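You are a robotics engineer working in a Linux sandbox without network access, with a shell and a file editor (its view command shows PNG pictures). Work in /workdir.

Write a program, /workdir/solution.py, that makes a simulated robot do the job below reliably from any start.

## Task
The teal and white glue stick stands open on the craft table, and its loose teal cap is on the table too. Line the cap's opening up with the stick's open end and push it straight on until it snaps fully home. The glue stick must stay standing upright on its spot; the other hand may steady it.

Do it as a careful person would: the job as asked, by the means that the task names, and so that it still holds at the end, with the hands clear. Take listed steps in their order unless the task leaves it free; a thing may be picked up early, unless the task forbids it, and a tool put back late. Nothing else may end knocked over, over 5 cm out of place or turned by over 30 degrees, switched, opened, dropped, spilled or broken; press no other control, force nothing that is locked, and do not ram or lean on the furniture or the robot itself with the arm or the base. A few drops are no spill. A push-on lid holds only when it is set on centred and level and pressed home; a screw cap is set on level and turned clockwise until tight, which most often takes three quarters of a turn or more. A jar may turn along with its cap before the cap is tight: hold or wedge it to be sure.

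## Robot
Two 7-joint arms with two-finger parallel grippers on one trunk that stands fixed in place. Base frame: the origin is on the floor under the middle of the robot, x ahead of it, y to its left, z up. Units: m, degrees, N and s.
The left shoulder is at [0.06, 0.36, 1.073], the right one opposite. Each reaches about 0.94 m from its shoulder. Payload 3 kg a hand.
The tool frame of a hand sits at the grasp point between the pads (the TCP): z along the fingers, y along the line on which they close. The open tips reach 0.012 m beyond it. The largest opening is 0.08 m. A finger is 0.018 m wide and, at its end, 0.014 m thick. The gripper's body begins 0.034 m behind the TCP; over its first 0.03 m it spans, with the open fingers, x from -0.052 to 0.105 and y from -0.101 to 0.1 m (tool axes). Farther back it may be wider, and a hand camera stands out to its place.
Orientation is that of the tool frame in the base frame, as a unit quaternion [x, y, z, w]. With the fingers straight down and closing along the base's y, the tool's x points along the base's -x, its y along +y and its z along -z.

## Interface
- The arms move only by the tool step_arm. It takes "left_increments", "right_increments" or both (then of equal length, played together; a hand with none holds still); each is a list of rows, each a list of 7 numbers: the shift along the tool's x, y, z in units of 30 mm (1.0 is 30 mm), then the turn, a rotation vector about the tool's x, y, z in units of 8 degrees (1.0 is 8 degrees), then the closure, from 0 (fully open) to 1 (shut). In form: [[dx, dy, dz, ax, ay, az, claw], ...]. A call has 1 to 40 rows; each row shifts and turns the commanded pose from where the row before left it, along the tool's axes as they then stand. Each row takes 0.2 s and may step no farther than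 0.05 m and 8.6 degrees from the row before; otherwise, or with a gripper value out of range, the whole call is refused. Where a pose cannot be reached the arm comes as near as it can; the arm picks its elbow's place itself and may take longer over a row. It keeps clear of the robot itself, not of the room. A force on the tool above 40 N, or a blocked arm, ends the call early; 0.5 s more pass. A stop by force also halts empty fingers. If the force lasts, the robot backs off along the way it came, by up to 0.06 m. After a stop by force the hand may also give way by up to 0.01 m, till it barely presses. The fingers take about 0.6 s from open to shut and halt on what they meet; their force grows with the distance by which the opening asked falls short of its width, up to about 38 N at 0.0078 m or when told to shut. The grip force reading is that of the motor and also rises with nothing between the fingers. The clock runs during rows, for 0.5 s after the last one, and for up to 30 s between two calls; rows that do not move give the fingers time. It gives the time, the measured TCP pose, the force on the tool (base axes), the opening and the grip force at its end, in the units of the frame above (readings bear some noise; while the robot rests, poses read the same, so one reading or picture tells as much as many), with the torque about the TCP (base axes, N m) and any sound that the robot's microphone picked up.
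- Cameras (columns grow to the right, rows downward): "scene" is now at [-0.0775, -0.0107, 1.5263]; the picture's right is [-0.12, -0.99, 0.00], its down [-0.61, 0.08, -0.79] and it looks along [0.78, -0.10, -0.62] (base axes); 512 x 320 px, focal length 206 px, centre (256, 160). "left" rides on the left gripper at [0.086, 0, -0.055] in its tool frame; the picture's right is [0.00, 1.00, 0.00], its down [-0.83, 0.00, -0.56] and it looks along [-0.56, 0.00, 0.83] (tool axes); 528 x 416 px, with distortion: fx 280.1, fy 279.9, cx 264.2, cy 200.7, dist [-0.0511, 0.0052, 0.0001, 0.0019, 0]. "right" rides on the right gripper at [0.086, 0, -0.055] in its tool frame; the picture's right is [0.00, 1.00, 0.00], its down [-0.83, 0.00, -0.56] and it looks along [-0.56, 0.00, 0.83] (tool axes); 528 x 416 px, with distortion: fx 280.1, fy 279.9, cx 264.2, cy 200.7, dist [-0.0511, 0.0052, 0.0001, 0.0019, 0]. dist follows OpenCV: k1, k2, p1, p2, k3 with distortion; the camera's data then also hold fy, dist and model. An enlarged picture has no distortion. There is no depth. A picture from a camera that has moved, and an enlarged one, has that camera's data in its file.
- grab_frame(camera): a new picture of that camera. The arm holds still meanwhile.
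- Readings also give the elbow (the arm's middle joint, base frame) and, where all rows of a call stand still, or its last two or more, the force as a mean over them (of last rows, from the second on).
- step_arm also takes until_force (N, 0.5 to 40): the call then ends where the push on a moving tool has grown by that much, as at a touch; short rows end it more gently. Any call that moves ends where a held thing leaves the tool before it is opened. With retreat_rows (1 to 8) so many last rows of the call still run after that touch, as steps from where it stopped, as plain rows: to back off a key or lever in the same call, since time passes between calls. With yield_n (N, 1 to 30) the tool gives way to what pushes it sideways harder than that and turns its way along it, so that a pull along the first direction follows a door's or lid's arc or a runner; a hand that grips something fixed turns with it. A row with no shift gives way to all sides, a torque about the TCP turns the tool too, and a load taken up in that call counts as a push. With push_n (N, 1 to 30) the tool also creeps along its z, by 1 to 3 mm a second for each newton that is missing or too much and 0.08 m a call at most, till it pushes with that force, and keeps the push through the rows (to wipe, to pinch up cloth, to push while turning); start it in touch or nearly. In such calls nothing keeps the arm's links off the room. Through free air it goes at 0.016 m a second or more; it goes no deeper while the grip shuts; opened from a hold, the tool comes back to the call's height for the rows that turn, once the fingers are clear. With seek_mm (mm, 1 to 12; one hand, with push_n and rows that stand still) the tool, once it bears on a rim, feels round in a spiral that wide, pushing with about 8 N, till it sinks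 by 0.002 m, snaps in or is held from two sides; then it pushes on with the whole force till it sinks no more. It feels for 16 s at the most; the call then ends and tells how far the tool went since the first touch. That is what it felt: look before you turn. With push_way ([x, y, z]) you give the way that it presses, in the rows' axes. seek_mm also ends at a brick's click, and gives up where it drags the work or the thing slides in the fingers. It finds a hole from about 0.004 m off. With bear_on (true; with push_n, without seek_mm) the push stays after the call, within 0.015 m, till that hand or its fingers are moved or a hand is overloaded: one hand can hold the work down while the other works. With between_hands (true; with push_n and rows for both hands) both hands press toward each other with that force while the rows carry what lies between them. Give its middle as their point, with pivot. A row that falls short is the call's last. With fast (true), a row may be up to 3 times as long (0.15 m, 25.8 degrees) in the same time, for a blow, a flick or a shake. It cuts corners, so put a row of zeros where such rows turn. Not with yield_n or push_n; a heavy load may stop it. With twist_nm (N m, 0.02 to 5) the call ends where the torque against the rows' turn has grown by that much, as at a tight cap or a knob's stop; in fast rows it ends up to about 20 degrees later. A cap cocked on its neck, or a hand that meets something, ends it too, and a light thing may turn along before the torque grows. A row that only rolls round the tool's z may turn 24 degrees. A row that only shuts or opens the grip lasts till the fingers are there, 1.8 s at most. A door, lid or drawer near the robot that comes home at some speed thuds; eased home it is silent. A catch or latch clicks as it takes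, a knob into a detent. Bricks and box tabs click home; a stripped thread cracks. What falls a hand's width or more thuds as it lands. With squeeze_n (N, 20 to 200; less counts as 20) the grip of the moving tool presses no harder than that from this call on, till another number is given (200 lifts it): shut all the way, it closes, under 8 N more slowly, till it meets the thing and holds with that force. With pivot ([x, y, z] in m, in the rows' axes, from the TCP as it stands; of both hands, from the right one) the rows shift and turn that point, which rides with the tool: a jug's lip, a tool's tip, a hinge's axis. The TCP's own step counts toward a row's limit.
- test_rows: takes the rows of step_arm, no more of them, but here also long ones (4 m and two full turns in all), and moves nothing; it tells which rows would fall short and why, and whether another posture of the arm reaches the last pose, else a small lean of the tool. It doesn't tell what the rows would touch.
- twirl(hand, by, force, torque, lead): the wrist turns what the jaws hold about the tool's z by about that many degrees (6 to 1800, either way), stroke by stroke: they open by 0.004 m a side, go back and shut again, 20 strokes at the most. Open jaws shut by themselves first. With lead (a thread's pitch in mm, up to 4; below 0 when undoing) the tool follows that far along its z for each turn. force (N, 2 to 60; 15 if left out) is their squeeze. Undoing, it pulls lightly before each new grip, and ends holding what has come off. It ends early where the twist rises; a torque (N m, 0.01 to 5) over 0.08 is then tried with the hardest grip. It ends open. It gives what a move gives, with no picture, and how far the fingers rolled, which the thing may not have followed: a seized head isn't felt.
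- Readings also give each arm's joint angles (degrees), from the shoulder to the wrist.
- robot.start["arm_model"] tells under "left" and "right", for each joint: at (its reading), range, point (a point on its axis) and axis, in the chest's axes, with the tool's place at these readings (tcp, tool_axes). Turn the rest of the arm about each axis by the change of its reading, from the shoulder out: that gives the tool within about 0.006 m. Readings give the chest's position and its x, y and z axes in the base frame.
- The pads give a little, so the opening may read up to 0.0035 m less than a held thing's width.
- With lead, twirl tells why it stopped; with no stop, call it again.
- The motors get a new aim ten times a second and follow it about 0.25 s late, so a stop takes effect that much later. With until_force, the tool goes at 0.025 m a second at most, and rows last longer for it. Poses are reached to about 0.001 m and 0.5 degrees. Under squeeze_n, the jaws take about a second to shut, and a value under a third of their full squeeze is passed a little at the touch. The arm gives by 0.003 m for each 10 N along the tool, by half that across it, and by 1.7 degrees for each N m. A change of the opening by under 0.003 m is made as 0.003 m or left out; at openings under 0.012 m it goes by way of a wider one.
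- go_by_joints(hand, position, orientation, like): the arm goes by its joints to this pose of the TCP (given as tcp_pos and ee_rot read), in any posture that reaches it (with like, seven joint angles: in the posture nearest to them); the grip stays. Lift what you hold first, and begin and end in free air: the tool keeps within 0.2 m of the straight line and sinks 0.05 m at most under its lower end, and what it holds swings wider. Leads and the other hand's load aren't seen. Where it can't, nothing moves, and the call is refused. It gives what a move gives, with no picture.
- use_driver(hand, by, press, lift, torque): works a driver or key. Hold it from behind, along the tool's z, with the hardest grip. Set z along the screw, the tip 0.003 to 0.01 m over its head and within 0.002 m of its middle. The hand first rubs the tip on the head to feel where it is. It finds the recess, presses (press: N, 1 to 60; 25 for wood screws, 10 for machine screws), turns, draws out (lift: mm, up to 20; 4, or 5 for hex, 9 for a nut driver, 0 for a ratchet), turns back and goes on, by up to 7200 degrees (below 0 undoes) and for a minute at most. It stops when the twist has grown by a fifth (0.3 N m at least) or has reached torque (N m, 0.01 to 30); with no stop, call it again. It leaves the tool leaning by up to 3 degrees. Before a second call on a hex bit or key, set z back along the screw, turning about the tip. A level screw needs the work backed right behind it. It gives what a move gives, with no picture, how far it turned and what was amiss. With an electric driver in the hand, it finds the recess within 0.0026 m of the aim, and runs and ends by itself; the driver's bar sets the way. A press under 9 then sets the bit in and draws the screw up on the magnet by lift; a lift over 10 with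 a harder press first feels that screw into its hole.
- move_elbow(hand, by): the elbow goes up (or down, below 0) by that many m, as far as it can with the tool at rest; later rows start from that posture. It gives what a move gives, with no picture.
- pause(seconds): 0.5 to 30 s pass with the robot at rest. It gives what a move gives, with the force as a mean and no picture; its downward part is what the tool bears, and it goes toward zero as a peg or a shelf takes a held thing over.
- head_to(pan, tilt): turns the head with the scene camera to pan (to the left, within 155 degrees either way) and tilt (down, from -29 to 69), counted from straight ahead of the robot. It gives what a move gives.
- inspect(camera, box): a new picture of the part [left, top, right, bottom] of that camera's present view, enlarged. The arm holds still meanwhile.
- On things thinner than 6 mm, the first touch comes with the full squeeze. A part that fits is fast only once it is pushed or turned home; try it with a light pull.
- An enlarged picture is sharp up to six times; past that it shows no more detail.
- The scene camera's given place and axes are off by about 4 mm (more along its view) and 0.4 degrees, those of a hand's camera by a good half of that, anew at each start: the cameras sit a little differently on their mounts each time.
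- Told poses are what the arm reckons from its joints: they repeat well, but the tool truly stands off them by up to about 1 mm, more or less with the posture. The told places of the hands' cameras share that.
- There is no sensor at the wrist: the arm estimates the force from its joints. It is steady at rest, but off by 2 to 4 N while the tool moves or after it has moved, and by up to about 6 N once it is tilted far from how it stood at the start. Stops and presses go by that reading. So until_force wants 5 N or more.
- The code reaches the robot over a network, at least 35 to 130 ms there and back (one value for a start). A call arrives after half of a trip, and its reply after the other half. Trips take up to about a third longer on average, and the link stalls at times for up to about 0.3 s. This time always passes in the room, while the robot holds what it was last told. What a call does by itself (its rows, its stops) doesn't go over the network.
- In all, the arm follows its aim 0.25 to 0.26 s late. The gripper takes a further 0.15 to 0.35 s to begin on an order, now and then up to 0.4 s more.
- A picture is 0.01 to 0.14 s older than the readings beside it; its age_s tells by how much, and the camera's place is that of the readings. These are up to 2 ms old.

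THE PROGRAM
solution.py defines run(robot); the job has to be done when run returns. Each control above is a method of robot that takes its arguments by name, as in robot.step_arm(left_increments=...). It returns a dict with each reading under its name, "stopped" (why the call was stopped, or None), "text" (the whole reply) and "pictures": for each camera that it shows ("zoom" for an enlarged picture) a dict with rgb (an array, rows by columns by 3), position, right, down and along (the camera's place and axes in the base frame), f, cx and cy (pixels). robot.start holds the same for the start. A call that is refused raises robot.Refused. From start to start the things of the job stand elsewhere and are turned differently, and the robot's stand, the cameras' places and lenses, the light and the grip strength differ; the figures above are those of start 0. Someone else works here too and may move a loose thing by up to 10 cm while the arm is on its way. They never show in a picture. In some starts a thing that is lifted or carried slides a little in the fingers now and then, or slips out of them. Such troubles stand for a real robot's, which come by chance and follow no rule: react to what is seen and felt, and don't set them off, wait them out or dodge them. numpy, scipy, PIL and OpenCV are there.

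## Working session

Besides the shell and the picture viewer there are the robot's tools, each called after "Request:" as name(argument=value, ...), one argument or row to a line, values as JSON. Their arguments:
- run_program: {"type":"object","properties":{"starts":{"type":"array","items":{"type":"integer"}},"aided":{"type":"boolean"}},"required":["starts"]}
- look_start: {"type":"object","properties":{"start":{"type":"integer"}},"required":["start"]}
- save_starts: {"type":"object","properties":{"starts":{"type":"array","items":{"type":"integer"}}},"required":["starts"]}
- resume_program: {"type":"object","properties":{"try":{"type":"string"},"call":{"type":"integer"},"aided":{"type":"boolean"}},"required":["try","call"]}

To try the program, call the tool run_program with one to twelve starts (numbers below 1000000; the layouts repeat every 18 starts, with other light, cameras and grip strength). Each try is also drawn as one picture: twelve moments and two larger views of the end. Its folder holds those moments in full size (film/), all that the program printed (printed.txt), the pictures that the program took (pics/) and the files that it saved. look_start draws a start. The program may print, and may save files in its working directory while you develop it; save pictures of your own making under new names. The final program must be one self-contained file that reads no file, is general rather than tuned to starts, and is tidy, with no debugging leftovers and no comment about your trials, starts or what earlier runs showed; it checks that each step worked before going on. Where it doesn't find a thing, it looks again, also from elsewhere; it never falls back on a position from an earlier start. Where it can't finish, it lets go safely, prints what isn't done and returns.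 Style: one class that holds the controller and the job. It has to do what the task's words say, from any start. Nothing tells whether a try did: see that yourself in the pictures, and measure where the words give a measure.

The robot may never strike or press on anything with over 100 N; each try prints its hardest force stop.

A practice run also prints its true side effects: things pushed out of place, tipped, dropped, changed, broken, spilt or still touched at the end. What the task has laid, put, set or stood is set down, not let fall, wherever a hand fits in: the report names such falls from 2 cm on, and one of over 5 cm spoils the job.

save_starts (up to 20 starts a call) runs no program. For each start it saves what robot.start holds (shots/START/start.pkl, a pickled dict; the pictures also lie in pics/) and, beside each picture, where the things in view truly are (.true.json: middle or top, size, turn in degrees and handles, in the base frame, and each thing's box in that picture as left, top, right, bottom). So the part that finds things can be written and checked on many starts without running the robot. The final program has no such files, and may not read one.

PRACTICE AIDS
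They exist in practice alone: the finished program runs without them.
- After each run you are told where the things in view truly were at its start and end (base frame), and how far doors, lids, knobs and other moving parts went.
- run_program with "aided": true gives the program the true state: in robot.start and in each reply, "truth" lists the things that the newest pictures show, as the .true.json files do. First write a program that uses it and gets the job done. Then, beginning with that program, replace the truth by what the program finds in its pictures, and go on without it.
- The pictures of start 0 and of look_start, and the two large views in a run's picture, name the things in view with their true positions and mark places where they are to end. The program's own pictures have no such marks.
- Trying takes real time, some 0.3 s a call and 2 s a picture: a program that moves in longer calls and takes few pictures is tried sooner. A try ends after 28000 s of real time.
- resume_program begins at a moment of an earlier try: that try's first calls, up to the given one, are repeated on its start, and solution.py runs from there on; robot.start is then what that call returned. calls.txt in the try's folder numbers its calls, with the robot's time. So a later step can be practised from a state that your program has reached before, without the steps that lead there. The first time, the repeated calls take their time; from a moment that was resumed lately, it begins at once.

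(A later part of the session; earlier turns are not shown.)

View /workdir/pics/a.png

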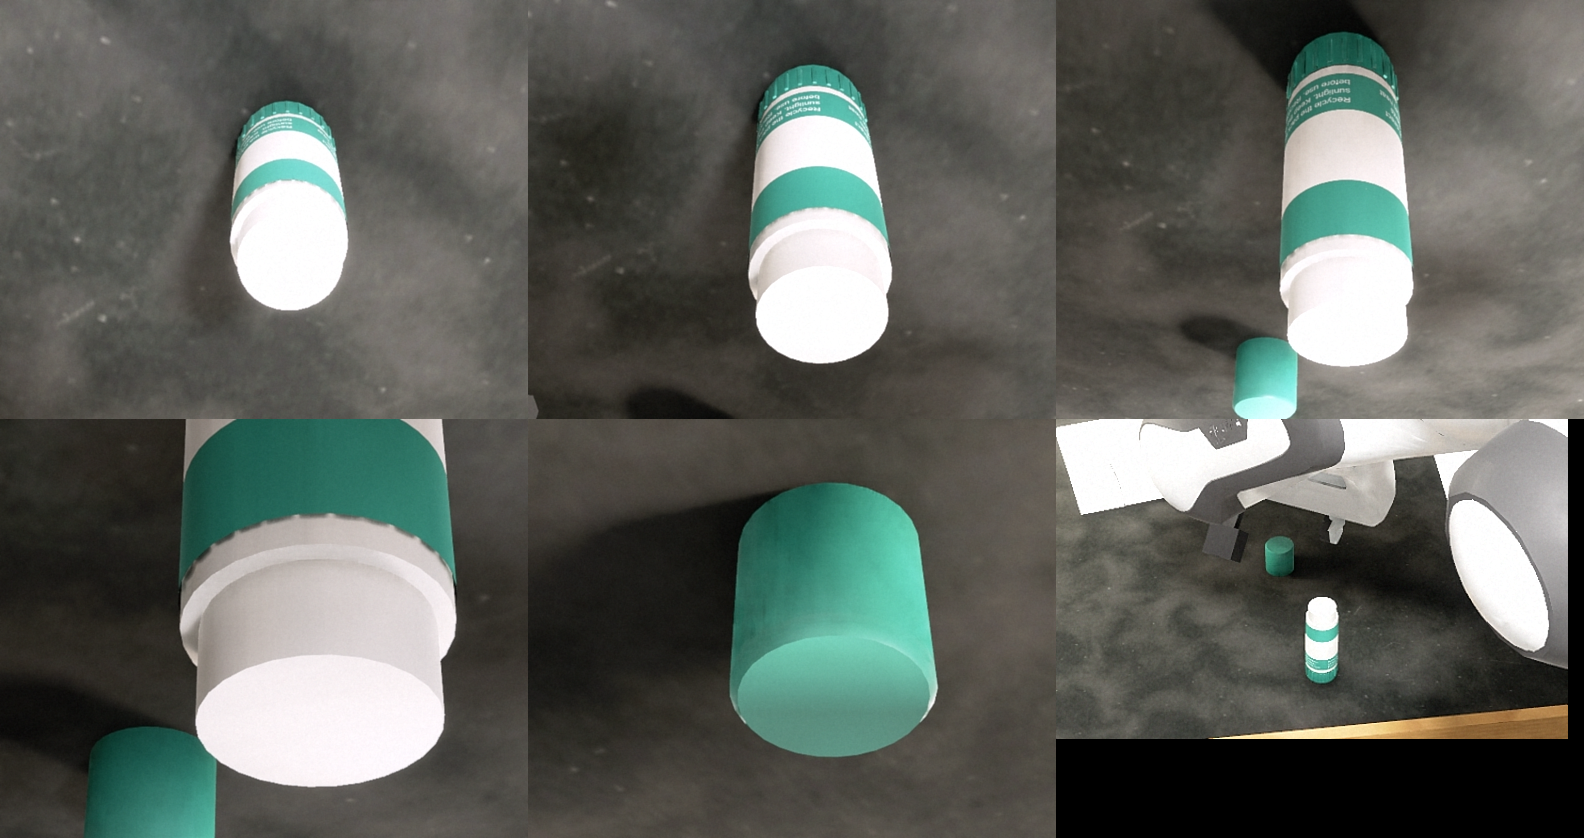

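```bash
cd /workdir; cat > dev_dims.py <<'EOF'
import pickle, numpy as np, cv2
log=pickle.load(open('runs/002_start0/log.pkl','rb'))
Z=[l['pictures']['zoom'] for l in log if 'zoom' in l.get('pictures',{})]
z=Z[3]; np.set_printoptions(linewidth=200)
print(z['rgb'][300,190:204].T); print(z['rgb'][100,178:192].T); print(z['rgb'][100,445:459].T)
print(Z[1]['rgb'][300,222:236].T)
print(Z[4]['rgb'][180,200:214].T)
def proj(c,P):
    d=P-c['position']; w=d@c['along']
    return np.stack([c['cx']+c['f']*(d@c['right'])/w, c['cy']+c['f']*(d@c['down'])/w],-1)
a=np.linspace(0,2*np.pi,90)
out=[]
for z in [Z[2],Z[3]]:
    im=cv2.resize(z['rgb'],None,fx=1.5,fy=1.5,interpolation=cv2.INTER_CUBIC)
    for r,h in [(0.0125,0),(0.0125,0.062),(0.0105,0.062),(0.0105,0.072)]:
        P=np.array([0.65,-0.119,0.76+h])+r*np.stack([np.cos(a),np.sin(a),0*a],-1)
        for u,v in proj(z,P)*1.5: cv2.circle(im,(int(u),int(v)),1,(255,0,0),-1)
    out.append(im)
cv2.imwrite('pics/a.png',np.hstack(out)[...,::-1])
for z in Z: print({k:v for k,v in z.items() if k in('f','cx','cy')})
EOF
python3 dev_dims.py; cat runs/002_start0/pics/013_zoom.json
```

```text
[[ 55  57  59  61  62 149 242 246 244 245 245 244 243 244]
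 [ 53  55  57  57  60 145 234 238 235 237 238 236 236 237]
 [ 49  52  54  55  59 147 238 243 240 241 240 239 237 238]]
[[38 37 34 43 54 45 39 34 34 30 26 28 29 25]
 [37 37 40 60 82 80 79 76 77 74 70 73 74 70]
 [31 32 33 51 73 70 68 65 65 62 59 60 62 59]]
[[ 72  72  77  85  96  82  57  64  68  70  71  71  71  71]
 [146 147 151 156 156 122  76  68  67  68  69  69  68  68]
 [129 132 135 138 140 111  68  62  62  64  66  64  63  64]]
[[ 53  52  49  51  52  65 130 180 182 219 255 253 254 255]
 [ 49  48  46  46  47  59 123 172 173 212 255 252 254 255]
 [ 44  45  43  43  43  53 115 166 169 209 255 253 254 255]]
[[ 20  20  17  16  16  11  16  40  50  50  47  47  50  50]
 [ 19  20  17  16  18  19  40  83 106 110 107 106 109 110]
 [ 15  16  14  12  13  14  31  71  91  93  91  91  92  92]]
{'f': 963.4, 'cx': 272.4, 'cy': 427.8}
{'f': 725.6, 'cx': 262.3, 'cy': 195.2}
{'f': 638.4, 'cx': 262.8, 'cy': 351.2}
{'f': 1325.4, 'cx': 260.4, 'cy': 336.3}
{'f': 970.6, 'cx': 265.0, 'cy': 162.6}
{'f': 1315.0, 'cx': 243.2, 'cy': 57.6}
{"position": [0.5558, -0.1534, 0.8931], "right": [-0.3401, 0.9404, -0.0019], "down": [0.4802, 0.1753, 0.8595], "along": [0.8085, 0.2913, -0.5112], "f": 1325.4, "cx": 260.4, "cy": 336.3, "age_s": 0.02}
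```

View /workdir/pics/a.png

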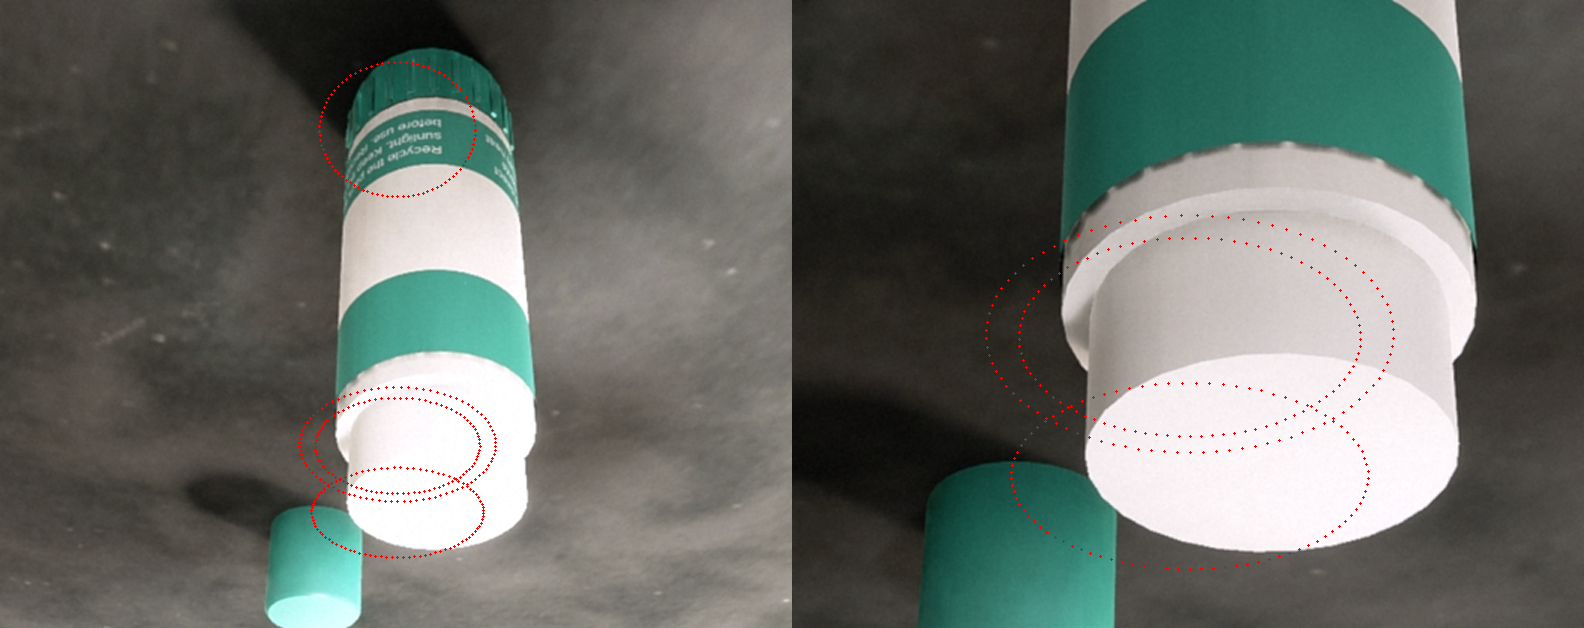

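```bash
cd /workdir; cat > xlib.py <<'EOF'
import numpy as np, pickle, time
from scipy.spatial.transform import Rotation as Rot

def frame(yaw, tilt):
    a, t = np.radians(yaw), np.radians(tilt)
    z = np.array([np.cos(a)*np.sin(t), np.sin(a)*np.sin(t), -np.cos(t)])
    y = np.array([-np.sin(a), np.cos(a), 0.0])
    return np.column_stack([np.cross(y, z), y, z])

class X:
    def __init__(s, robot):
        s.r = robot; s.st = robot.start; s.log = []
        s.aim = {h: s.cur(h) for h in ('left','right')}
        s.ang = {h: (0.,0.) for h in ('left','right')}
        s.claw = {'left':0,'right':0}
    def cur(s, h):
        return np.array(s.st[h+'_tcp_pos']), Rot.from_quat(s.st[h+'_ee_rot']).as_matrix()
    def move(s, h, p, yaw=None, tilt=None, claw=None, step=0.03, still=0, **kw):
        p=np.array(p,float)
        p0, R0 = s.aim[h]; y0,t0 = s.ang[h]
        yaw = y0 if yaw is None else yaw; tilt = t0 if tilt is None else tilt
        if claw is not None: s.claw[h]=claw
        n = int(max(1, np.ceil(np.linalg.norm(p-p0)/step), np.ceil(np.hypot(yaw-y0,tilt-t0)/7)))
        rows = []; pa,Ra=p0,R0
        for i in range(1,n+1):
            pb=p0+(p-p0)*i/n; Rb=frame(y0+(yaw-y0)*i/n,t0+(tilt-t0)*i/n)
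            rows.append(list(Ra.T @ (pb-pa)/0.03) + list(np.degrees(Rot.from_matrix(Ra.T@Rb).as_rotvec())/8) + [s.claw[h]])
            pa,Ra=pb,Rb
        rows+= [[0]*6+[s.claw[h]]]*still
        for k in range(0,len(rows),40):
            s.st = s.r.step_arm(**{h+'_increments': [[float(v) for v in r] for r in rows[k:k+40]]}, **kw)
        p1, R1 = s.cur(h)
        s.aim[h]=(p,Ra); s.ang[h]=(yaw,tilt)
        if s.st['stopped'] or np.linalg.norm(p1-p)>0.004: s.aim[h]=(p1,R1)
        extra={k:v for k,v in s.st.items() if not k.startswith(('left_','right_','chest','head','time','truth','text','pictures','left joints','right joints'))}
        print('move', h, yaw, tilt, p1, 'err', np.round((p1-p)*1000,2), np.round(np.degrees(Rot.from_matrix(R1@Ra.T).as_rotvec()),2), 'F',s.st[h+'_contact_force'], s.st[h+'_opening'], s.st[h+'_finger_force'], extra)
        s.log.append(s.st)
    def zoom(s, cam, P, half, tag=''):
        if cam=='scene':
            c=s.r.grab_frame(camera=cam)['pictures'][cam]
        else:
            c=dict(s.r.start['pictures'][cam]); p,R=s.cur(cam)
            c['position']=p+R@[0.086,0,-0.055]; c['right']=R@[0,1,0]; c['down']=R@[-0.827,0,-0.563]; c['along']=R@[-0.563,0,0.827]
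        d = np.array(P) - c['position']
        u = c['cx'] + c['f']*(d@c['right'])/(d@c['along']); v = c['cy'] + c['f']*(d@c['down'])/(d@c['along'])
        H,W=c['rgb'].shape[:2]
        box=[int(max(0,u-half)), int(max(0,v-half)), int(min(W,u+half)), int(min(H,v+half))]
        try: z = s.r.inspect(camera=cam, box=box)
        except s.r.Refused as e:
            print('refused',box,e); return
        z['tag']=tag; z['cam']=cam; z['state']={k:v for k,v in s.st.items() if k not in('pictures','text')}
        s.log.append(z)
    def save(s): pickle.dump(s.log, open('log.pkl','wb'))
EOF
cat xlib.py > solution.py; cat >> solution.py <<'EOF'

def run(robot):
    x = X(robot)
    P=np.array([0.66,-0.05,0.76])
    x.move('right', P+[0,0,0.2], 90, 0)
    x.move('left', [0.45,0.25,1.05], -90, 0)
    x.move('left', [0.45,0.25,1.0], -45, 45)
    x.zoom('left', P+[0,0,0.24], 90)
    x.zoom('scene', P+[0,0,0.24], 35)
    x.move('left', [0.45,0.35,1.05], 0, 0)
    P=np.array([0.68,-0.25,0.76])
    for yaw,tilt in [(90,0),(90,-35),(90,-50),(90,-65),(90,-78),(90,25),(90,35),(90,50)]:
        t=np.radians(abs(tilt)); h=max(0.02,(0.105 if tilt>0 else 0.06)*np.sin(t)-0.034*np.cos(t))+0.012
        x.move('right', P+[0,0,0.12], yaw, tilt, claw=0.5)
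        x.move('right', P+[0,0,h], still=2)
        x.move('right', P+[0,0,0.005], step=0.002, until_force=6)
        print('TOUCH',tilt,x.cur('right')[0][2]-0.76)
        if tilt in(-65,-78,35): x.zoom('scene', P+[0,0,0.05], 40)
        x.move('right', P+[0,0,0.12])
    x.save()
EOF
```

```text
(no output)
```

Request:
run_program(
  starts=[3],
)

```text
start 3: the program ran to its end; ended at 75 s after 45 calls; force stops 0; side effects: none; picture: runs/003_start3/film.png
truly, at the start (base frame, m): teal glue stick middle [0.794, 0.344, 0.796], turned -89.0 degrees; glue stick cap middle [0.78, -0.1, 0.773], turned -90.0 degrees; teal glue stick knob middle [0.794, 0.344, 0.767], turned to -0.0 degrees (shut 0.0, open 540.0)
truly, at the end (base frame, m): teal glue stick middle [0.794, 0.344, 0.796], turned -89.0 degrees; glue stick cap middle [0.78, -0.1, 0.773], turned -90.0 degrees; right table drawer middle [0.77, -0.49, 0.66], slid to 0.0 (shut 0.0, open 0.32); middle table drawer middle [0.77, 0.0, 0.66], slid to 0.0 (shut 0.0, open 0.32); red mechanical pencil middle [1.004, -0.187, 0.764], turned 114.0 degrees; slit weaving sheet middle [1.0, -0.375, 0.761], its own corners [[0.855, -0.266, 0.76], [0.849, -0.476, 0.76], [1.145, -0.484, 0.76], [1.151, -0.274, 0.76]], 100% lying open; folded white sheet middle [0.964, -0.012, 0.762], its own corners [[1.017, 0.101, 0.76], [1.057, -0.102, 0.76], [1.056, -0.104, 0.761], [1.013, 0.102, 0.761]], 52% lying open; teal glue stick knob middle [0.794, 0.344, 0.767], turned to -0.0 degrees (shut 0.0, open 540.0); red paper strip middle [0.86, -0.642, 0.76], its own corners [[0.846, -0.528, 0.762], [0.851, -0.757, 0.762], [0.876, -0.757, 0.762], [0.871, -0.527, 0.762]], 100% lying open
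truly, parts that move: teal glue stick knob turns from 0 (shut) to 540 (open) degrees: -0 at the start, -0 to -0 on the way, -0 at the end; middle table drawer slides from 0 (shut) to 320 (open) mm: 0 at the start, 0 to 0 on the way, 0 at the end; right table drawer slides from 0 (shut) to 320 (open) mm: 0 at the start, 0 to 0 on the way, 0 at the end; pencil button slides from 0 (shut) to 2 (open) mm: -0 at the start, -0 to -0 on the way, -0 at the end
0.2496  0.7919] err [-0.8  0.4 -0.1] [0.07 0.22 0.13] F [-0.1, 0.1, 0.3] 0.0399 0.0 {'stopped': None}
move right 90 25 [ 0.6797 -0.2497  0.7746] err [-0.3  0.3  9.6] [0.07 0.22 0.13] F [-1.5, 0.2, 1.6] 0.0399 0.1 {'stopped': "stopped in row 11 (right hand): the force on the tool changed by as much as was asked; the commanded pose now lies on the row's line, as far along as the tool got", 'stopped in row 11 (right hand)': "the force on the tool changed by as much as was asked; the commanded pose now lies on the row's line, as far along as the tool got"}
TOUCH 25 0.014599999999999946
move right 90 25 [ 0.6799 -0.25    0.8803] err [-0.1  0.   0.3] [ 0.15 -0.18  0.04] F [-0.5, -0.2, -0.3] 0.0399 0.0 {'stopped': None}
move right 90 35 [ 0.6807 -0.25    0.8809] err [0.7 0.  0.9] [-0.1  -0.33 -0.02] F [-1.1, -0.4, -0.7] 0.0399 0.0 {'stopped': None}
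move right 90 35 [ 0.6805 -0.2497  0.8043] err [ 0.5   0.3  -0.07] [-0.03 -0.3   0.16] F [-1.0, 0.5, 0.4] 0.0399 0.1 {'stopped': None}
move right 90 35 [ 0.68   -0.25    0.7753] err [ 0.   0.  10.3] [-0.03 -0.3   0.16] F [-1.2, -0.3, 2.0] 0.0399 0.1 {'stopped': "stopped in row 17 (right hand): the force on the tool changed by as much as was asked; the commanded pose now lies on the row's line, as far along as the tool got", 'stopped in row 17 (right hand)': "the force on the tool changed by as much as was asked; the commanded pose now lies on the row's line, as far along as the tool got"}
TOUCH 35 0.01529999999999998
move right 90 35 [ 0.6809 -0.2501  0.8793] err [ 0.9 -0.1 -0.7] [-0.1   0.33 -0.49] F [-1.4, 0.2, -1.5] 0.0399 0.0 {'stopped': None}
move right 90 50 [ 0.6809 -0.2496  0.8805] err [0.9 0.4 0.5] [ 0.3   0.06 -0.33] F [-0.8, 0.7, -2.0] 0.0399 0.1 {'stopped': None}
move right 90 50 [ 0.6803 -0.2501  0.8299] err [ 0.3  -0.1  -0.68] [ 0.3   0.21 -0.26] F [-0.8, -1.2, 0.0] 0.0399 0.1 {'stopped': None}
move right 90 50 [ 0.6802 -0.2492  0.8019] err [ 0.2  0.8 36.9] [ 0.23  0.14 -0.29] F [-1.4, -0.2, 1.4] 0.0399 0.0 {'stopped': "stopped in row 16 (right hand): the force on the tool changed by as much as was asked; the commanded pose now lies on the row's line, as far along as the tool got", 'stopped in row 16 (right hand)': "the force on the tool changed by as much as was asked; the commanded pose now lies on the row's line, as far along as the tool got"}
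TOUCH 50 0.04189999999999994
move right 90 50 [ 0.6801 -0.2495  0.8798] err [ 0.1  0.5 -0.2] [-0.31  0.11  0.14] F [0.2, 0.6, -1.2] 0.0399 0.0 {'stopped': None}
```

```bash
cd /workdir; grep -E "TOUCH|stopped': \"" runs/003_start3/printed.txt | cut -c1-150; cat > mont.py <<'EOF'
import sys,glob
from PIL import Image
def mont(files,out='pics/a.png',cols=3,sc=1.0):
    w,h=int(528*sc),int(419*sc)
    W=Image.new('RGB',(w*min(cols,len(files)),h*((len(files)+cols-1)//cols)))
    for i,f in enumerate(files):
        im=Image.open(f) if isinstance(f,str) else Image.fromarray(f)
        im.thumbnail((w,h)); W.paste(im,(i%cols*w,i//cols*h))
    W.save(out)
if __name__=='__main__': mont(sys.argv[1:])
EOF
python3 mont.py runs/003_start3/pics/*zoom.png
```

```text
move right 90 0 [ 0.6798 -0.2497  0.7718] err [-0.2  0.3  6.8] [ 0.    0.   -0.16] F [-0.8, -0.4, -0.5] 0.0399 0.1 {'stopped': "stopped in row 13 (rig
TOUCH 0 0.011800000000000033
move right 90 -35 [ 0.68   -0.2504  0.7745] err [ 0.  -0.4  9.5] [0.03 0.1  0.05] F [-2.0, -0.7, 0.8] 0.0399 0.1 {'stopped': "stopped in row 11 (right
TOUCH -35 0.014499999999999957
move right 90 -50 [ 0.6802 -0.2492  0.7741] err [0.2 0.8 9.1] [ 0.06  0.07 -0.03] F [-2.2, -1.4, 1.3] 0.0399 0.1 {'stopped': "stopped in row 14 (right
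TOUCH -50 0.014100000000000001
move right 90 -65 [ 0.68   -0.2496  0.7879] err [ 0.   0.4 22.9] [-0.11 -0.29 -0.01] F [-2.3, -2.6, 0.6] 0.0399 0.1 {'stopped': "stopped in row 14 (ri
TOUCH -65 0.027900000000000036
move right 90 -78 [ 0.6802 -0.2505  0.8009] err [ 0.2 -0.5 35.9] [-0.    0.05  0.06] F [-1.9, -3.0, 1.5] 0.0399 0.1 {'stopped': "stopped in row 14 (ri
TOUCH -78 0.040899999999999936
move right 90 25 [ 0.6797 -0.2497  0.7746] err [-0.3  0.3  9.6] [0.07 0.22 0.13] F [-1.5, 0.2, 1.6] 0.0399 0.1 {'stopped': "stopped in row 11 (right h
TOUCH 25 0.014599999999999946
move right 90 35 [ 0.68   -0.25    0.7753] err [ 0.   0.  10.3] [-0.03 -0.3   0.16] F [-1.2, -0.3, 2.0] 0.0399 0.1 {'stopped': "stopped in row 17 (rig
TOUCH 35 0.01529999999999998
move right 90 50 [ 0.6802 -0.2492  0.8019] err [ 0.2  0.8 36.9] [ 0.23  0.14 -0.29] F [-1.4, -0.2, 1.4] 0.0399 0.0 {'stopped': "stopped in row 16 (rig
TOUCH 50 0.04189999999999994
```

View /workdir/pics/a.png

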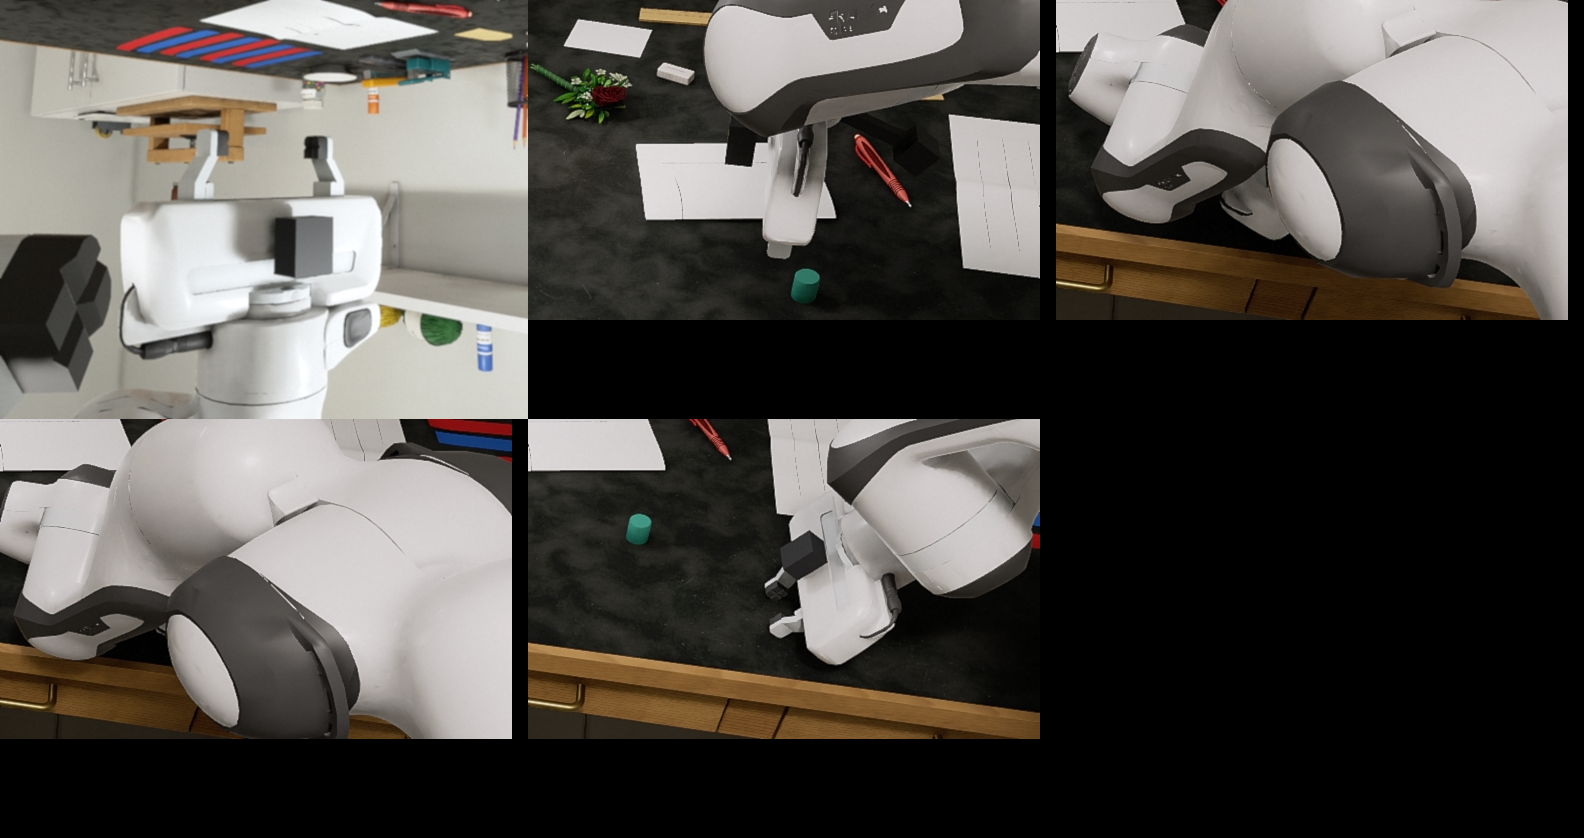

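```bash
cd /workdir; cat xlib.py > solution.py; cat >> solution.py <<'EOF'

def run(robot):
    x = X(robot)
    P=np.array([0.55,-0.15,1.0])
    x.move('right', P, 0, 0, claw=0.5)
    x.move('left', [0.55,0.35,1.05], -90, 0)
    x.move('left', [0.55,0.25,1.09], -90, 56)
    x.zoom('left', P+[-0.025,0,0.04], 55,'side')
    x.move('right', P, 90, 0)
    x.zoom('left', P+[0,0,0.04], 70,'back')
    x.move('right', P, -90, 0)
    x.zoom('left', P+[0,0,0.04], 70,'front')
    x.move('right', P, 0, 0)
    C=np.array([0.78,-0.1,0.76])
    for yaw,tilt,h in [(-25,10,0.08),(60,10,0.08),(20,25,0.08),(20,10,0.08),(20,10,0.045),(20,10,0.019)]:
        x.move('right', C+[0,0,h], yaw, tilt, claw=0, still=2)
        x.zoom('right', C+[0,0,0.013], 44 if h>0.04 else 55,'cap')
    x.move('right', C+[0,0,0.019], claw=0.6)
    x.move('right', C+[0,0,0.019], claw=1, squeeze_n=25, still=3)
    x.zoom('right', C+[0,0,0.013], 55,'held')
    x.move('right', C+[0,0,0.1], still=2)
    x.zoom('right', C+[0,0,0.094], 55,'held')
    x.move('right', P+[0,0.1,0], 20, 10, still=2)
    x.zoom('right', P+[0,0.1,-0.006], 55,'held')
    x.move('right', P+[0,0.15,0.1], 90, 75, still=2)
    x.zoom('right', P+[0,0.15,0.1], 55,'held')
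    x.zoom('left', P+[0,0.15,0.1], 30,'below')
    x.move('right', P+[0,0.1,0], 20, 10, still=2)
    x.move('right', C+[0,0,0.1], still=2)
    x.move('right', C+[0,0,0.03], still=2)
    x.move('right', C+[0,0,0.015], step=0.002, until_force=6)
    x.move('right', x.aim['right'][0], claw=0.4, still=3)
    x.move('right', C+[0,0,0.1], still=2)
    x.save()
EOF
sed -i "s/if not k.startswith(('left_'/if not k.startswith(('stopped in','left_'/" xlib.py solution.py
```

```text
(no output)
```

Request:
run_program(
  starts=[3],
)

```text
start 3: the program ran to its end; ended at 58 s after 37 calls; force stops 0; side effects: none; picture: runs/004_start3/film.png
truly, at the start (base frame, m): teal glue stick middle [0.794, 0.344, 0.796], turned -89.0 degrees; glue stick cap middle [0.78, -0.1, 0.773], turned -90.0 degrees; teal glue stick knob middle [0.794, 0.344, 0.767], turned to -0.0 degrees (shut 0.0, open 540.0)
truly, at the end (base frame, m): teal glue stick middle [0.794, 0.344, 0.796], turned -89.0 degrees; glue stick cap middle [0.781, -0.1, 0.773], turned -90.0 degrees; folded white sheet middle [0.964, -0.012, 0.762], its own corners [[1.017, 0.101, 0.76], [1.057, -0.102, 0.76], [1.056, -0.104, 0.761], [1.013, 0.102, 0.761]], 52% lying open; middle table drawer middle [0.77, 0.0, 0.66], slid to 0.0 (shut 0.0, open 0.32); red mechanical pencil middle [1.004, -0.187, 0.764], turned 114.0 degrees; slit weaving sheet middle [1.0, -0.375, 0.761], its own corners [[0.855, -0.266, 0.76], [0.849, -0.476, 0.76], [1.145, -0.484, 0.76], [1.151, -0.274, 0.76]], 100% lying open; green paper offcut middle [0.885, 0.275, 0.761], its own corners [[0.865, 0.304, 0.761], [0.895, 0.241, 0.762], [0.905, 0.246, 0.762], [0.876, 0.309, 0.761]], 100% lying open; artificial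 rose posy middle [1.106, 0.19, 0.781], turned -90.0 degrees; teal glue stick knob middle [0.794, 0.344, 0.767], turned to -0.0 degrees (shut 0.0, open 540.0); lamp head middle [0.934, 0.357, 1.208], turned to 0.0 degrees (shut 0.0, open 45.0); pink paper offcut middle [0.935, 0.285, 0.761], its own corners [[0.941, 0.313, 0.761], [0.913, 0.266, 0.761], [0.93, 0.256, 0.761], [0.957, 0.304, 0.761]], 100% lying open; bone folder middle [1.199, -0.077, 0.763], turned -78.0 degrees; purple paper offcut middle [0.995, 0.262, 0.761], its own corners [[0.971, 0.261, 0.761], [1.013, 0.246, 0.762], [1.019, 0.263, 0.762], [0.977, 0.278, 0.761]], 100% lying open; right table drawer middle [0.77, -0.49, 0.66], slid to 0.0 (shut 0.0, open 0.32); eraser middle [1.175, 0.07, 0.766], turned -110.0 degrees
truly, parts that move: teal glue stick knob turns from 0 (shut) to 540 (open) degrees: -0 at the start, -0 to -0 on the way, -0 at the end; middle table drawer slides from 0 (shut) to 320 (open) mm: 0 at the start, 0 to 0 on the way, 0 at the end; lamp head turns from 0 (shut) to 45 (open) degrees: 0 at the start, 0 to 0 on the way, 0 at the end; right table drawer slides from 0 (shut) to 320 (open) mm: 0 at the start, 0 to 0 on the way, 0 at the end
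1 -0.2] [ 0.   -0.11  0.  ] F [-0.4, -0.7, -1.4] 0.0399 0.1 {'stopped': None}
move right -25 10 [ 0.7801 -0.0999  0.8392] err [ 0.1  0.1 -0.8] [-0.13  0.04  0.07] F [-0.7, 0.2, -1.1] 0.0802 0.1 {'stopped': None}
move right 60 10 [ 0.7799 -0.1     0.8396] err [-0.1  0.  -0.4] [ 0.12 -0.14  0.13] F [-1.2, -0.2, -1.2] 0.0802 0.1 {'stopped': None}
move right 20 25 [ 0.78   -0.0995  0.8402] err [0.  0.5 0.2] [0.1  0.14 0.21] F [-1.3, -0.9, -1.3] 0.0802 0.0 {'stopped': None}
move right 20 10 [ 0.7794 -0.0999  0.8399] err [-0.6  0.1 -0.1] [-0.02 -0.02  0.11] F [-0.3, -0.2, -1.0] 0.0802 0.1 {'stopped': None}
move right 20 10 [ 0.7797 -0.0999  0.8042] err [-0.3  0.1 -0.8] [ 0.11 -0.12  0.12] F [-0.9, -0.2, -0.7] 0.0802 0.0 {'stopped': None}
move right 20 10 [ 0.7799 -0.0995  0.7791] err [-0.1  0.5  0.1] [ 0.11 -0.12  0.12] F [0.3, 0.0, -1.9] 0.0802 0.1 {'stopped': None}
move right 20 10 [ 0.7798 -0.0996  0.7788] err [-0.2  0.4 -0.2] [ 0.11 -0.12  0.12] F [0.2, 0.1, -1.9] 0.0323 0.1 {'stopped': None}
move right 20 10 [ 0.7799 -0.0996  0.7788] err [-0.1  0.4 -0.2] [ 0.11 -0.12  0.12] F [0.1, 0.0, -1.9] 0.0255 23.0 {'stopped': None}
move right 20 10 [ 0.7796 -0.0992  0.86  ] err [-0.4  0.8  0. ] [ 0.11 -0.12  0.12] F [-1.5, 0.8, -1.8] 0.0255 22.7 {'stopped': None}
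move right 20 10 [ 0.5493 -0.0499  0.9994] err [-0.7  0.1 -0.6] [-0.01 -0.14  0.22] F [-1.0, 0.1, -0.7] 0.0255 23.0 {'stopped': None}
move right 90 75 [ 5.5040e-01 -8.0000e-04  1.0998e+00] err [ 0.4 -0.8 -0.2] [ 0.    0.03 -0.18] F [0.3, -0.8, -0.5] 0.0255 22.6 {'stopped': None}
move right 20 10 [ 0.5494 -0.0498  0.9992] err [-0.6  0.2 -0.8] [ 0.12 -0.11  0.01] F [-0.4, -0.9, -0.3] 0.0255 23.3 {'stopped': None}
move right 20 10 [ 0.7801 -0.1     0.8595] err [ 0.1  0.  -0.5] [0.21 0.02 0.02] F [-0.5, -1.2, -1.4] 0.0255 22.8 {'stopped': None}
move right 20 10 [ 0.7797 -0.0999  0.7893] err [-0.3  0.1 -0.7] [0.21 0.02 0.02] F [-0.7, 0.6, -0.4] 0.0255 22.7 {'stopped': None}
move right 20 10 [ 0.7803 -0.0996  0.7789] err [0.3 0.4 3.9] [0.21 0.02 0.02] F [-1.5, 0.1, 0.4] 0.0255 22.7 {'stopped': "stopped in row 8 (right hand): the force on the tool changed by as much as was asked; the commanded pose now lies on the row's line, as far along as the tool got"}
move right 20 10 [ 0.7803 -0.0996  0.7788] err [ 0.   0.  -0.1] [0.21 0.02 0.02] F [-1.3, 0.2, 0.0] 0.0483 0.1 {'stopped': None}
move right 20 10 [ 0.7797 -0.0995  0.8598] err [-0.3  0.5 -0.2] [-0.38  0.03  0.09] F [-1.4, -0.2, -1.0] 0.0483 0.0 {'stopped': None}
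```

```bash
cd /workdir; cat > dev_grid.py <<'EOF'
import pickle, numpy as np, cv2
from scipy.spatial.transform import Rotation as Rot
from mont import mont
log=pickle.load(open('runs/004_start3/log.pkl','rb'))
Z=[l for l in log if 'tag' in l]
def proj(c,P):
    d=P-c['position']; w=d@c['along']
    return np.stack([c['cx']+c['f']*(d@c['right'])/w, c['cy']+c['f']*(d@c['down'])/w],-1)
ims=[]
for l in Z[:3]:
    z=l['pictures']['zoom']; im=z['rgb'].copy()
    p=np.array(l['state']['right_tcp_pos']); R=Rot.from_quat(l['state']['right_ee_rot']).as_matrix()
    for a in np.arange(-0.11,0.111,0.01):
        for b in np.arange(-0.1,0.021,0.01):
            q={'side':[a,0,b],'back':[-0.05,a,b],'front':[0.1,a,b]}[l['tag']]
            u,v=proj(z,p+R@q); big=abs(a/0.05-round(a/0.05))<.01 and abs(b/0.05-round(b/0.05))<.01
            cv2.circle(im,(int(u),int(v)),3 if big else 1,(255,0,0),-1)
    ims.append(im)
ims+=[Z[i]['pictures']['zoom']['rgb'] for i in (5,8,9,10,11,13)]
mont(ims); print([l['tag'] for l in Z])
EOF
python3 dev_grid.py
```

```text
['side', 'back', 'front', 'cap', 'cap', 'cap', 'cap', 'cap', 'cap', 'held', 'held', 'held', 'held', 'below']
```

View /workdir/pics/a.png

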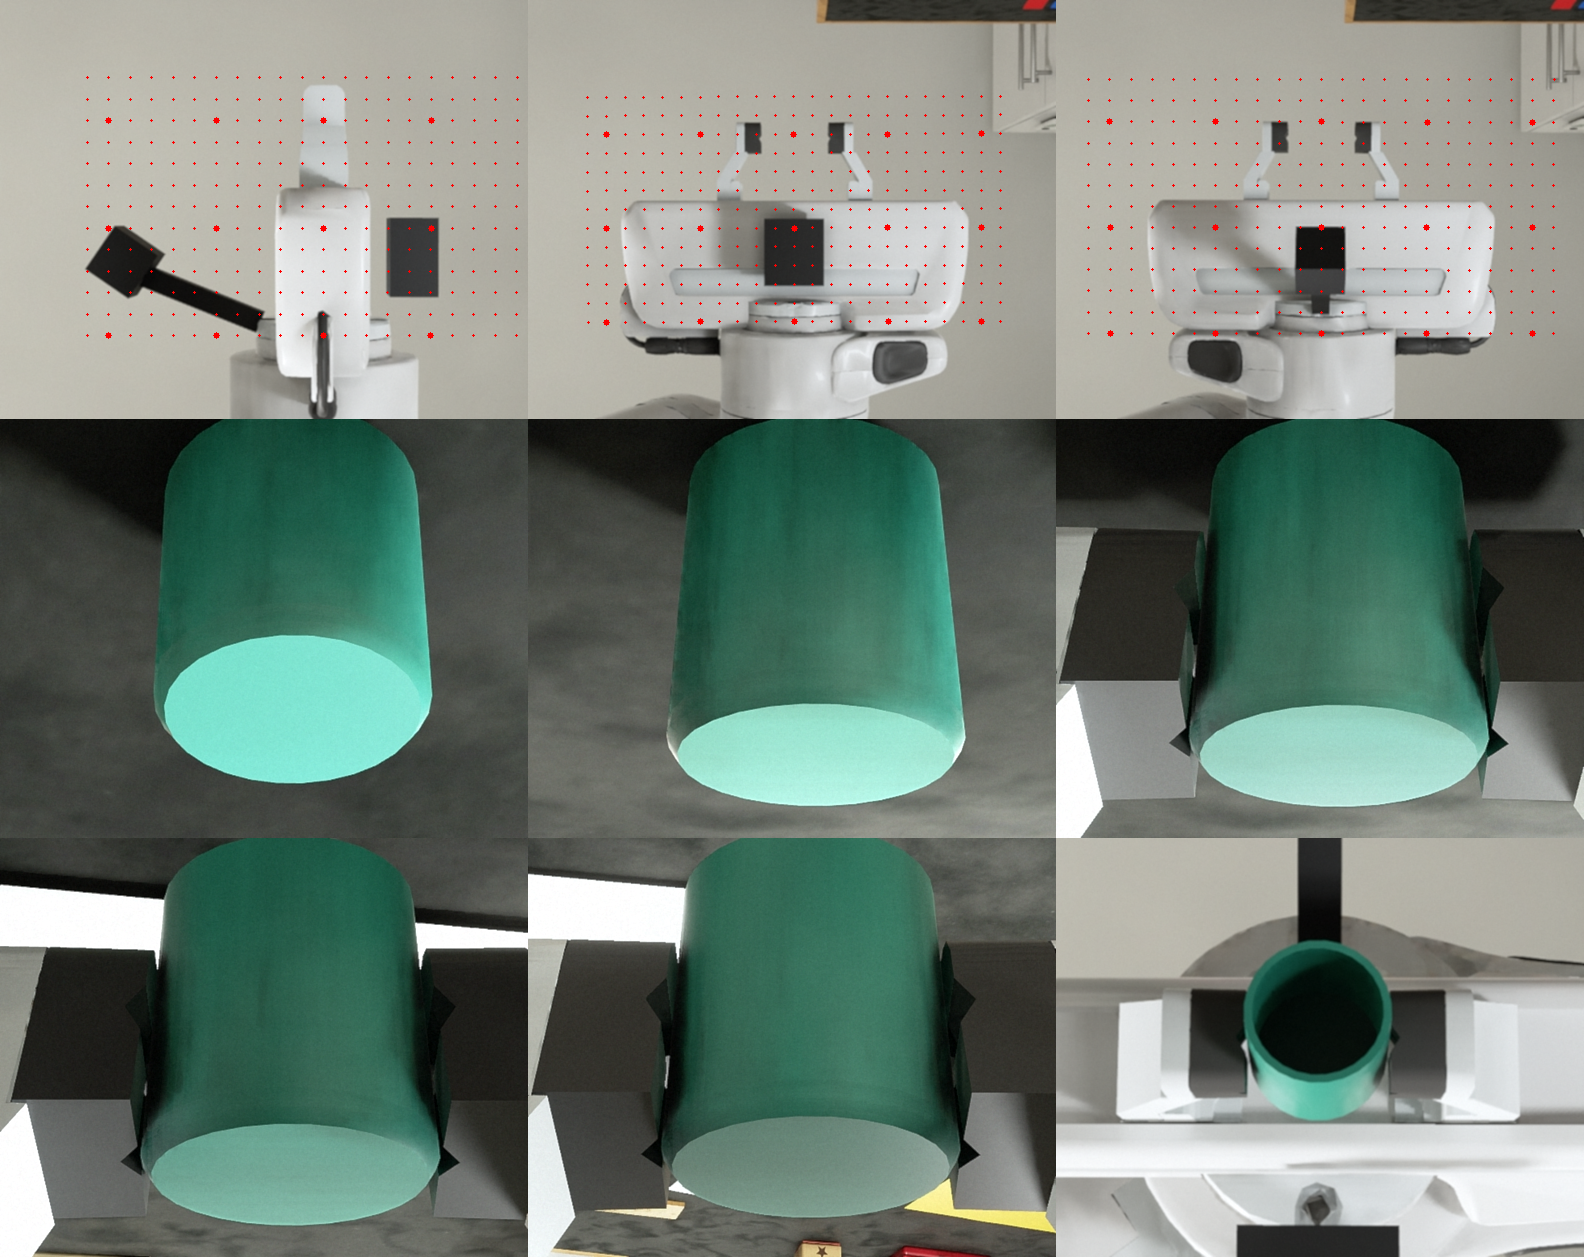

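```bash
cd /workdir; python3 -c "
import pickle,numpy as np
from scipy.spatial.transform import Rotation as Rot
for s in range(0,18,3):
    d=pickle.load(open(f'shots/{s}/start.pkl','rb'))
    for h in ['left','right']:
        c=d['pictures'][h]; R=Rot.from_quat(d[h+'_ee_rot']).as_matrix()
        print(s,h,np.round(R.T@(c['position']-d[h+'_tcp_pos']),4),np.round(R.T@c['along'],3),np.round(R.T@c['right'],3),c['f'],c['fy'],c['cx'],c['cy'],c['dist'][:2],c['rgb'].shape, d['pictures']['scene']['f'])
"
cat xlib.py > solution.py; cat >> solution.py <<'EOF'

def run(robot):
    x = X(robot)
    T={t['name']:t for t in robot.start['truth']}
    S=np.array(T['teal glue stick']['centre'])-[0,0,0.036]
    C=np.array(T['glue stick cap']['centre'])-[0,0,0.013]
    for h,P,top,tag in [('left',S,0.072,'stick'),('right',C,0.026,'cap')]:
        sh=np.array([0.06,0.36 if h=='left' else -0.36]); az=np.degrees(np.arctan2(*(P[:2]-sh)[::-1]))
        x.move(h, P+[0,0,0.2], az, 10)
        for yaw,tilt,off in [(-45,10,(0,0,0.044)),(45,10,(0,0,0.044)),(0,30,(0,0,0.044)),(0,10,(0,0,0.08)),(0,10,(0,0.03,0.044)),(0,10,(0,-0.03,0.044)),(0,10,(-0.03,0,0.03)),(0,10,(0,0,0.044))]:
            x.move(h, P+[0,0,top]+Rot.from_euler('z',az,degrees=True).apply(off), az+yaw, tilt, still=2)
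            if tag=='stick':
                x.zoom(h, P+[0,0,0.04], 85,tag)
                x.zoom(h, P+[0,0,0.062], 48,tag+'_top')
            else: x.zoom(h, P+[0,0,0.013], 48,tag)
        if tag=='stick':
            print('SMALL')
            G=P+[0,0,0.11]
            x.move(h,G,still=2)
            for i in range(4): x.move(h,x.aim[h][0]+G-x.cur(h)[0],still=2); print('  off',np.round((x.cur(h)[0]-G)*1000,1))
            for d in [1,1,1,2,2,2,5,5]:
                G=G-[0,0,d/1000]
                x.move(h,x.aim[h][0]-[0,0,d/1000],step=0.001,until_force=6); print('  down',d,np.round((x.cur(h)[0]-G)*1000,1))
            for i in range(3): x.move(h,x.aim[h][0],still=2); print('  still',np.round((x.cur(h)[0]-G)*1000,1))
            for d in [.2,.2,.2,-.2,-.2,-.2,.5,-.5]:
                G=G-[d/1000,0,0]
                x.move(h,x.aim[h][0]-[d/1000,0,0],still=1); print('  side',d,np.round((x.cur(h)[0]-G)*1000,1))
        x.move(h, P+[0,0,0.2])
        x.move(h, [0.5,sh[1],1.05],0,0)
    x.save()
EOF
```

```text
0 left [ 0.0852  0.     -0.0545] [-0.563  0.     0.826] [-0.  1. -0.] 280.1 279.9 264.2 200.7 [-0.0511  0.0052] (416, 528, 3) 205.5
0 right [ 0.0856  0.     -0.0551] [-0.563  0.     0.827] [-0.  1. -0.] 280.1 279.9 264.2 200.7 [-0.0511  0.0052] (416, 528, 3) 205.5
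3 left [ 0.0857 -0.0008 -0.0547] [-0.561  0.001  0.828] [0.002 1.    0.   ] 280.1 279.9 264.2 200.7 [-0.0511  0.0052] (416, 528, 3) 237.8
3 right [ 0.0855 -0.     -0.055 ] [-0.561  0.001  0.828] [ 0.002  1.    -0.   ] 280.1 279.9 264.2 200.7 [-0.0511  0.0052] (416, 528, 3) 237.8
6 left [ 0.086   0.0003 -0.0543] [-0.561  0.002  0.828] [ 0.002  1.    -0.001] 280.1 279.9 264.2 200.7 [-0.0511  0.0052] (416, 528, 3) 243.6
6 right [ 0.0858  0.     -0.055 ] [-0.562  0.001  0.827] [ 0.001  1.    -0.   ] 280.1 279.9 264.2 200.7 [-0.0511  0.0052] (416, 528, 3) 243.6
9 left [ 0.0855 -0.0005 -0.0543] [-0.562 -0.001  0.827] [-0.001  1.     0.   ] 280.1 279.9 264.2 200.7 [-0.0511  0.0052] (416, 528, 3) 264.6
9 right [ 0.0858  0.     -0.0547] [-0.562 -0.001  0.827] [-0.     1.     0.001] 280.1 279.9 264.2 200.7 [-0.0511  0.0052] (416, 528, 3) 264.6
12 left [ 0.0851  0.0004 -0.0544] [-0.563 -0.     0.827] [-0.001  1.    -0.   ] 280.1 279.9 264.2 200.7 [-0.0511  0.0052] (416, 528, 3) 226.2
12 right [ 0.086   0.     -0.0553] [-0.562 -0.001  0.827] [-0.001  1.     0.001] 280.1 279.9 264.2 200.7 [-0.0511  0.0052] (416, 528, 3) 226.2
15 left [ 0.086   0.0002 -0.0544] [-0.563  0.001  0.826] [ 0.001  1.    -0.001] 280.1 279.9 264.2 200.7 [-0.0511  0.0052] (416, 528, 3) 252.2
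15 right [ 0.0853 -0.0002 -0.0547] [-0.564  0.     0.826] [-0.     1.    -0.001] 280.1 279.9 264.2 200.7 [-0.0511  0.0052] (416, 528, 3) 252.2
```

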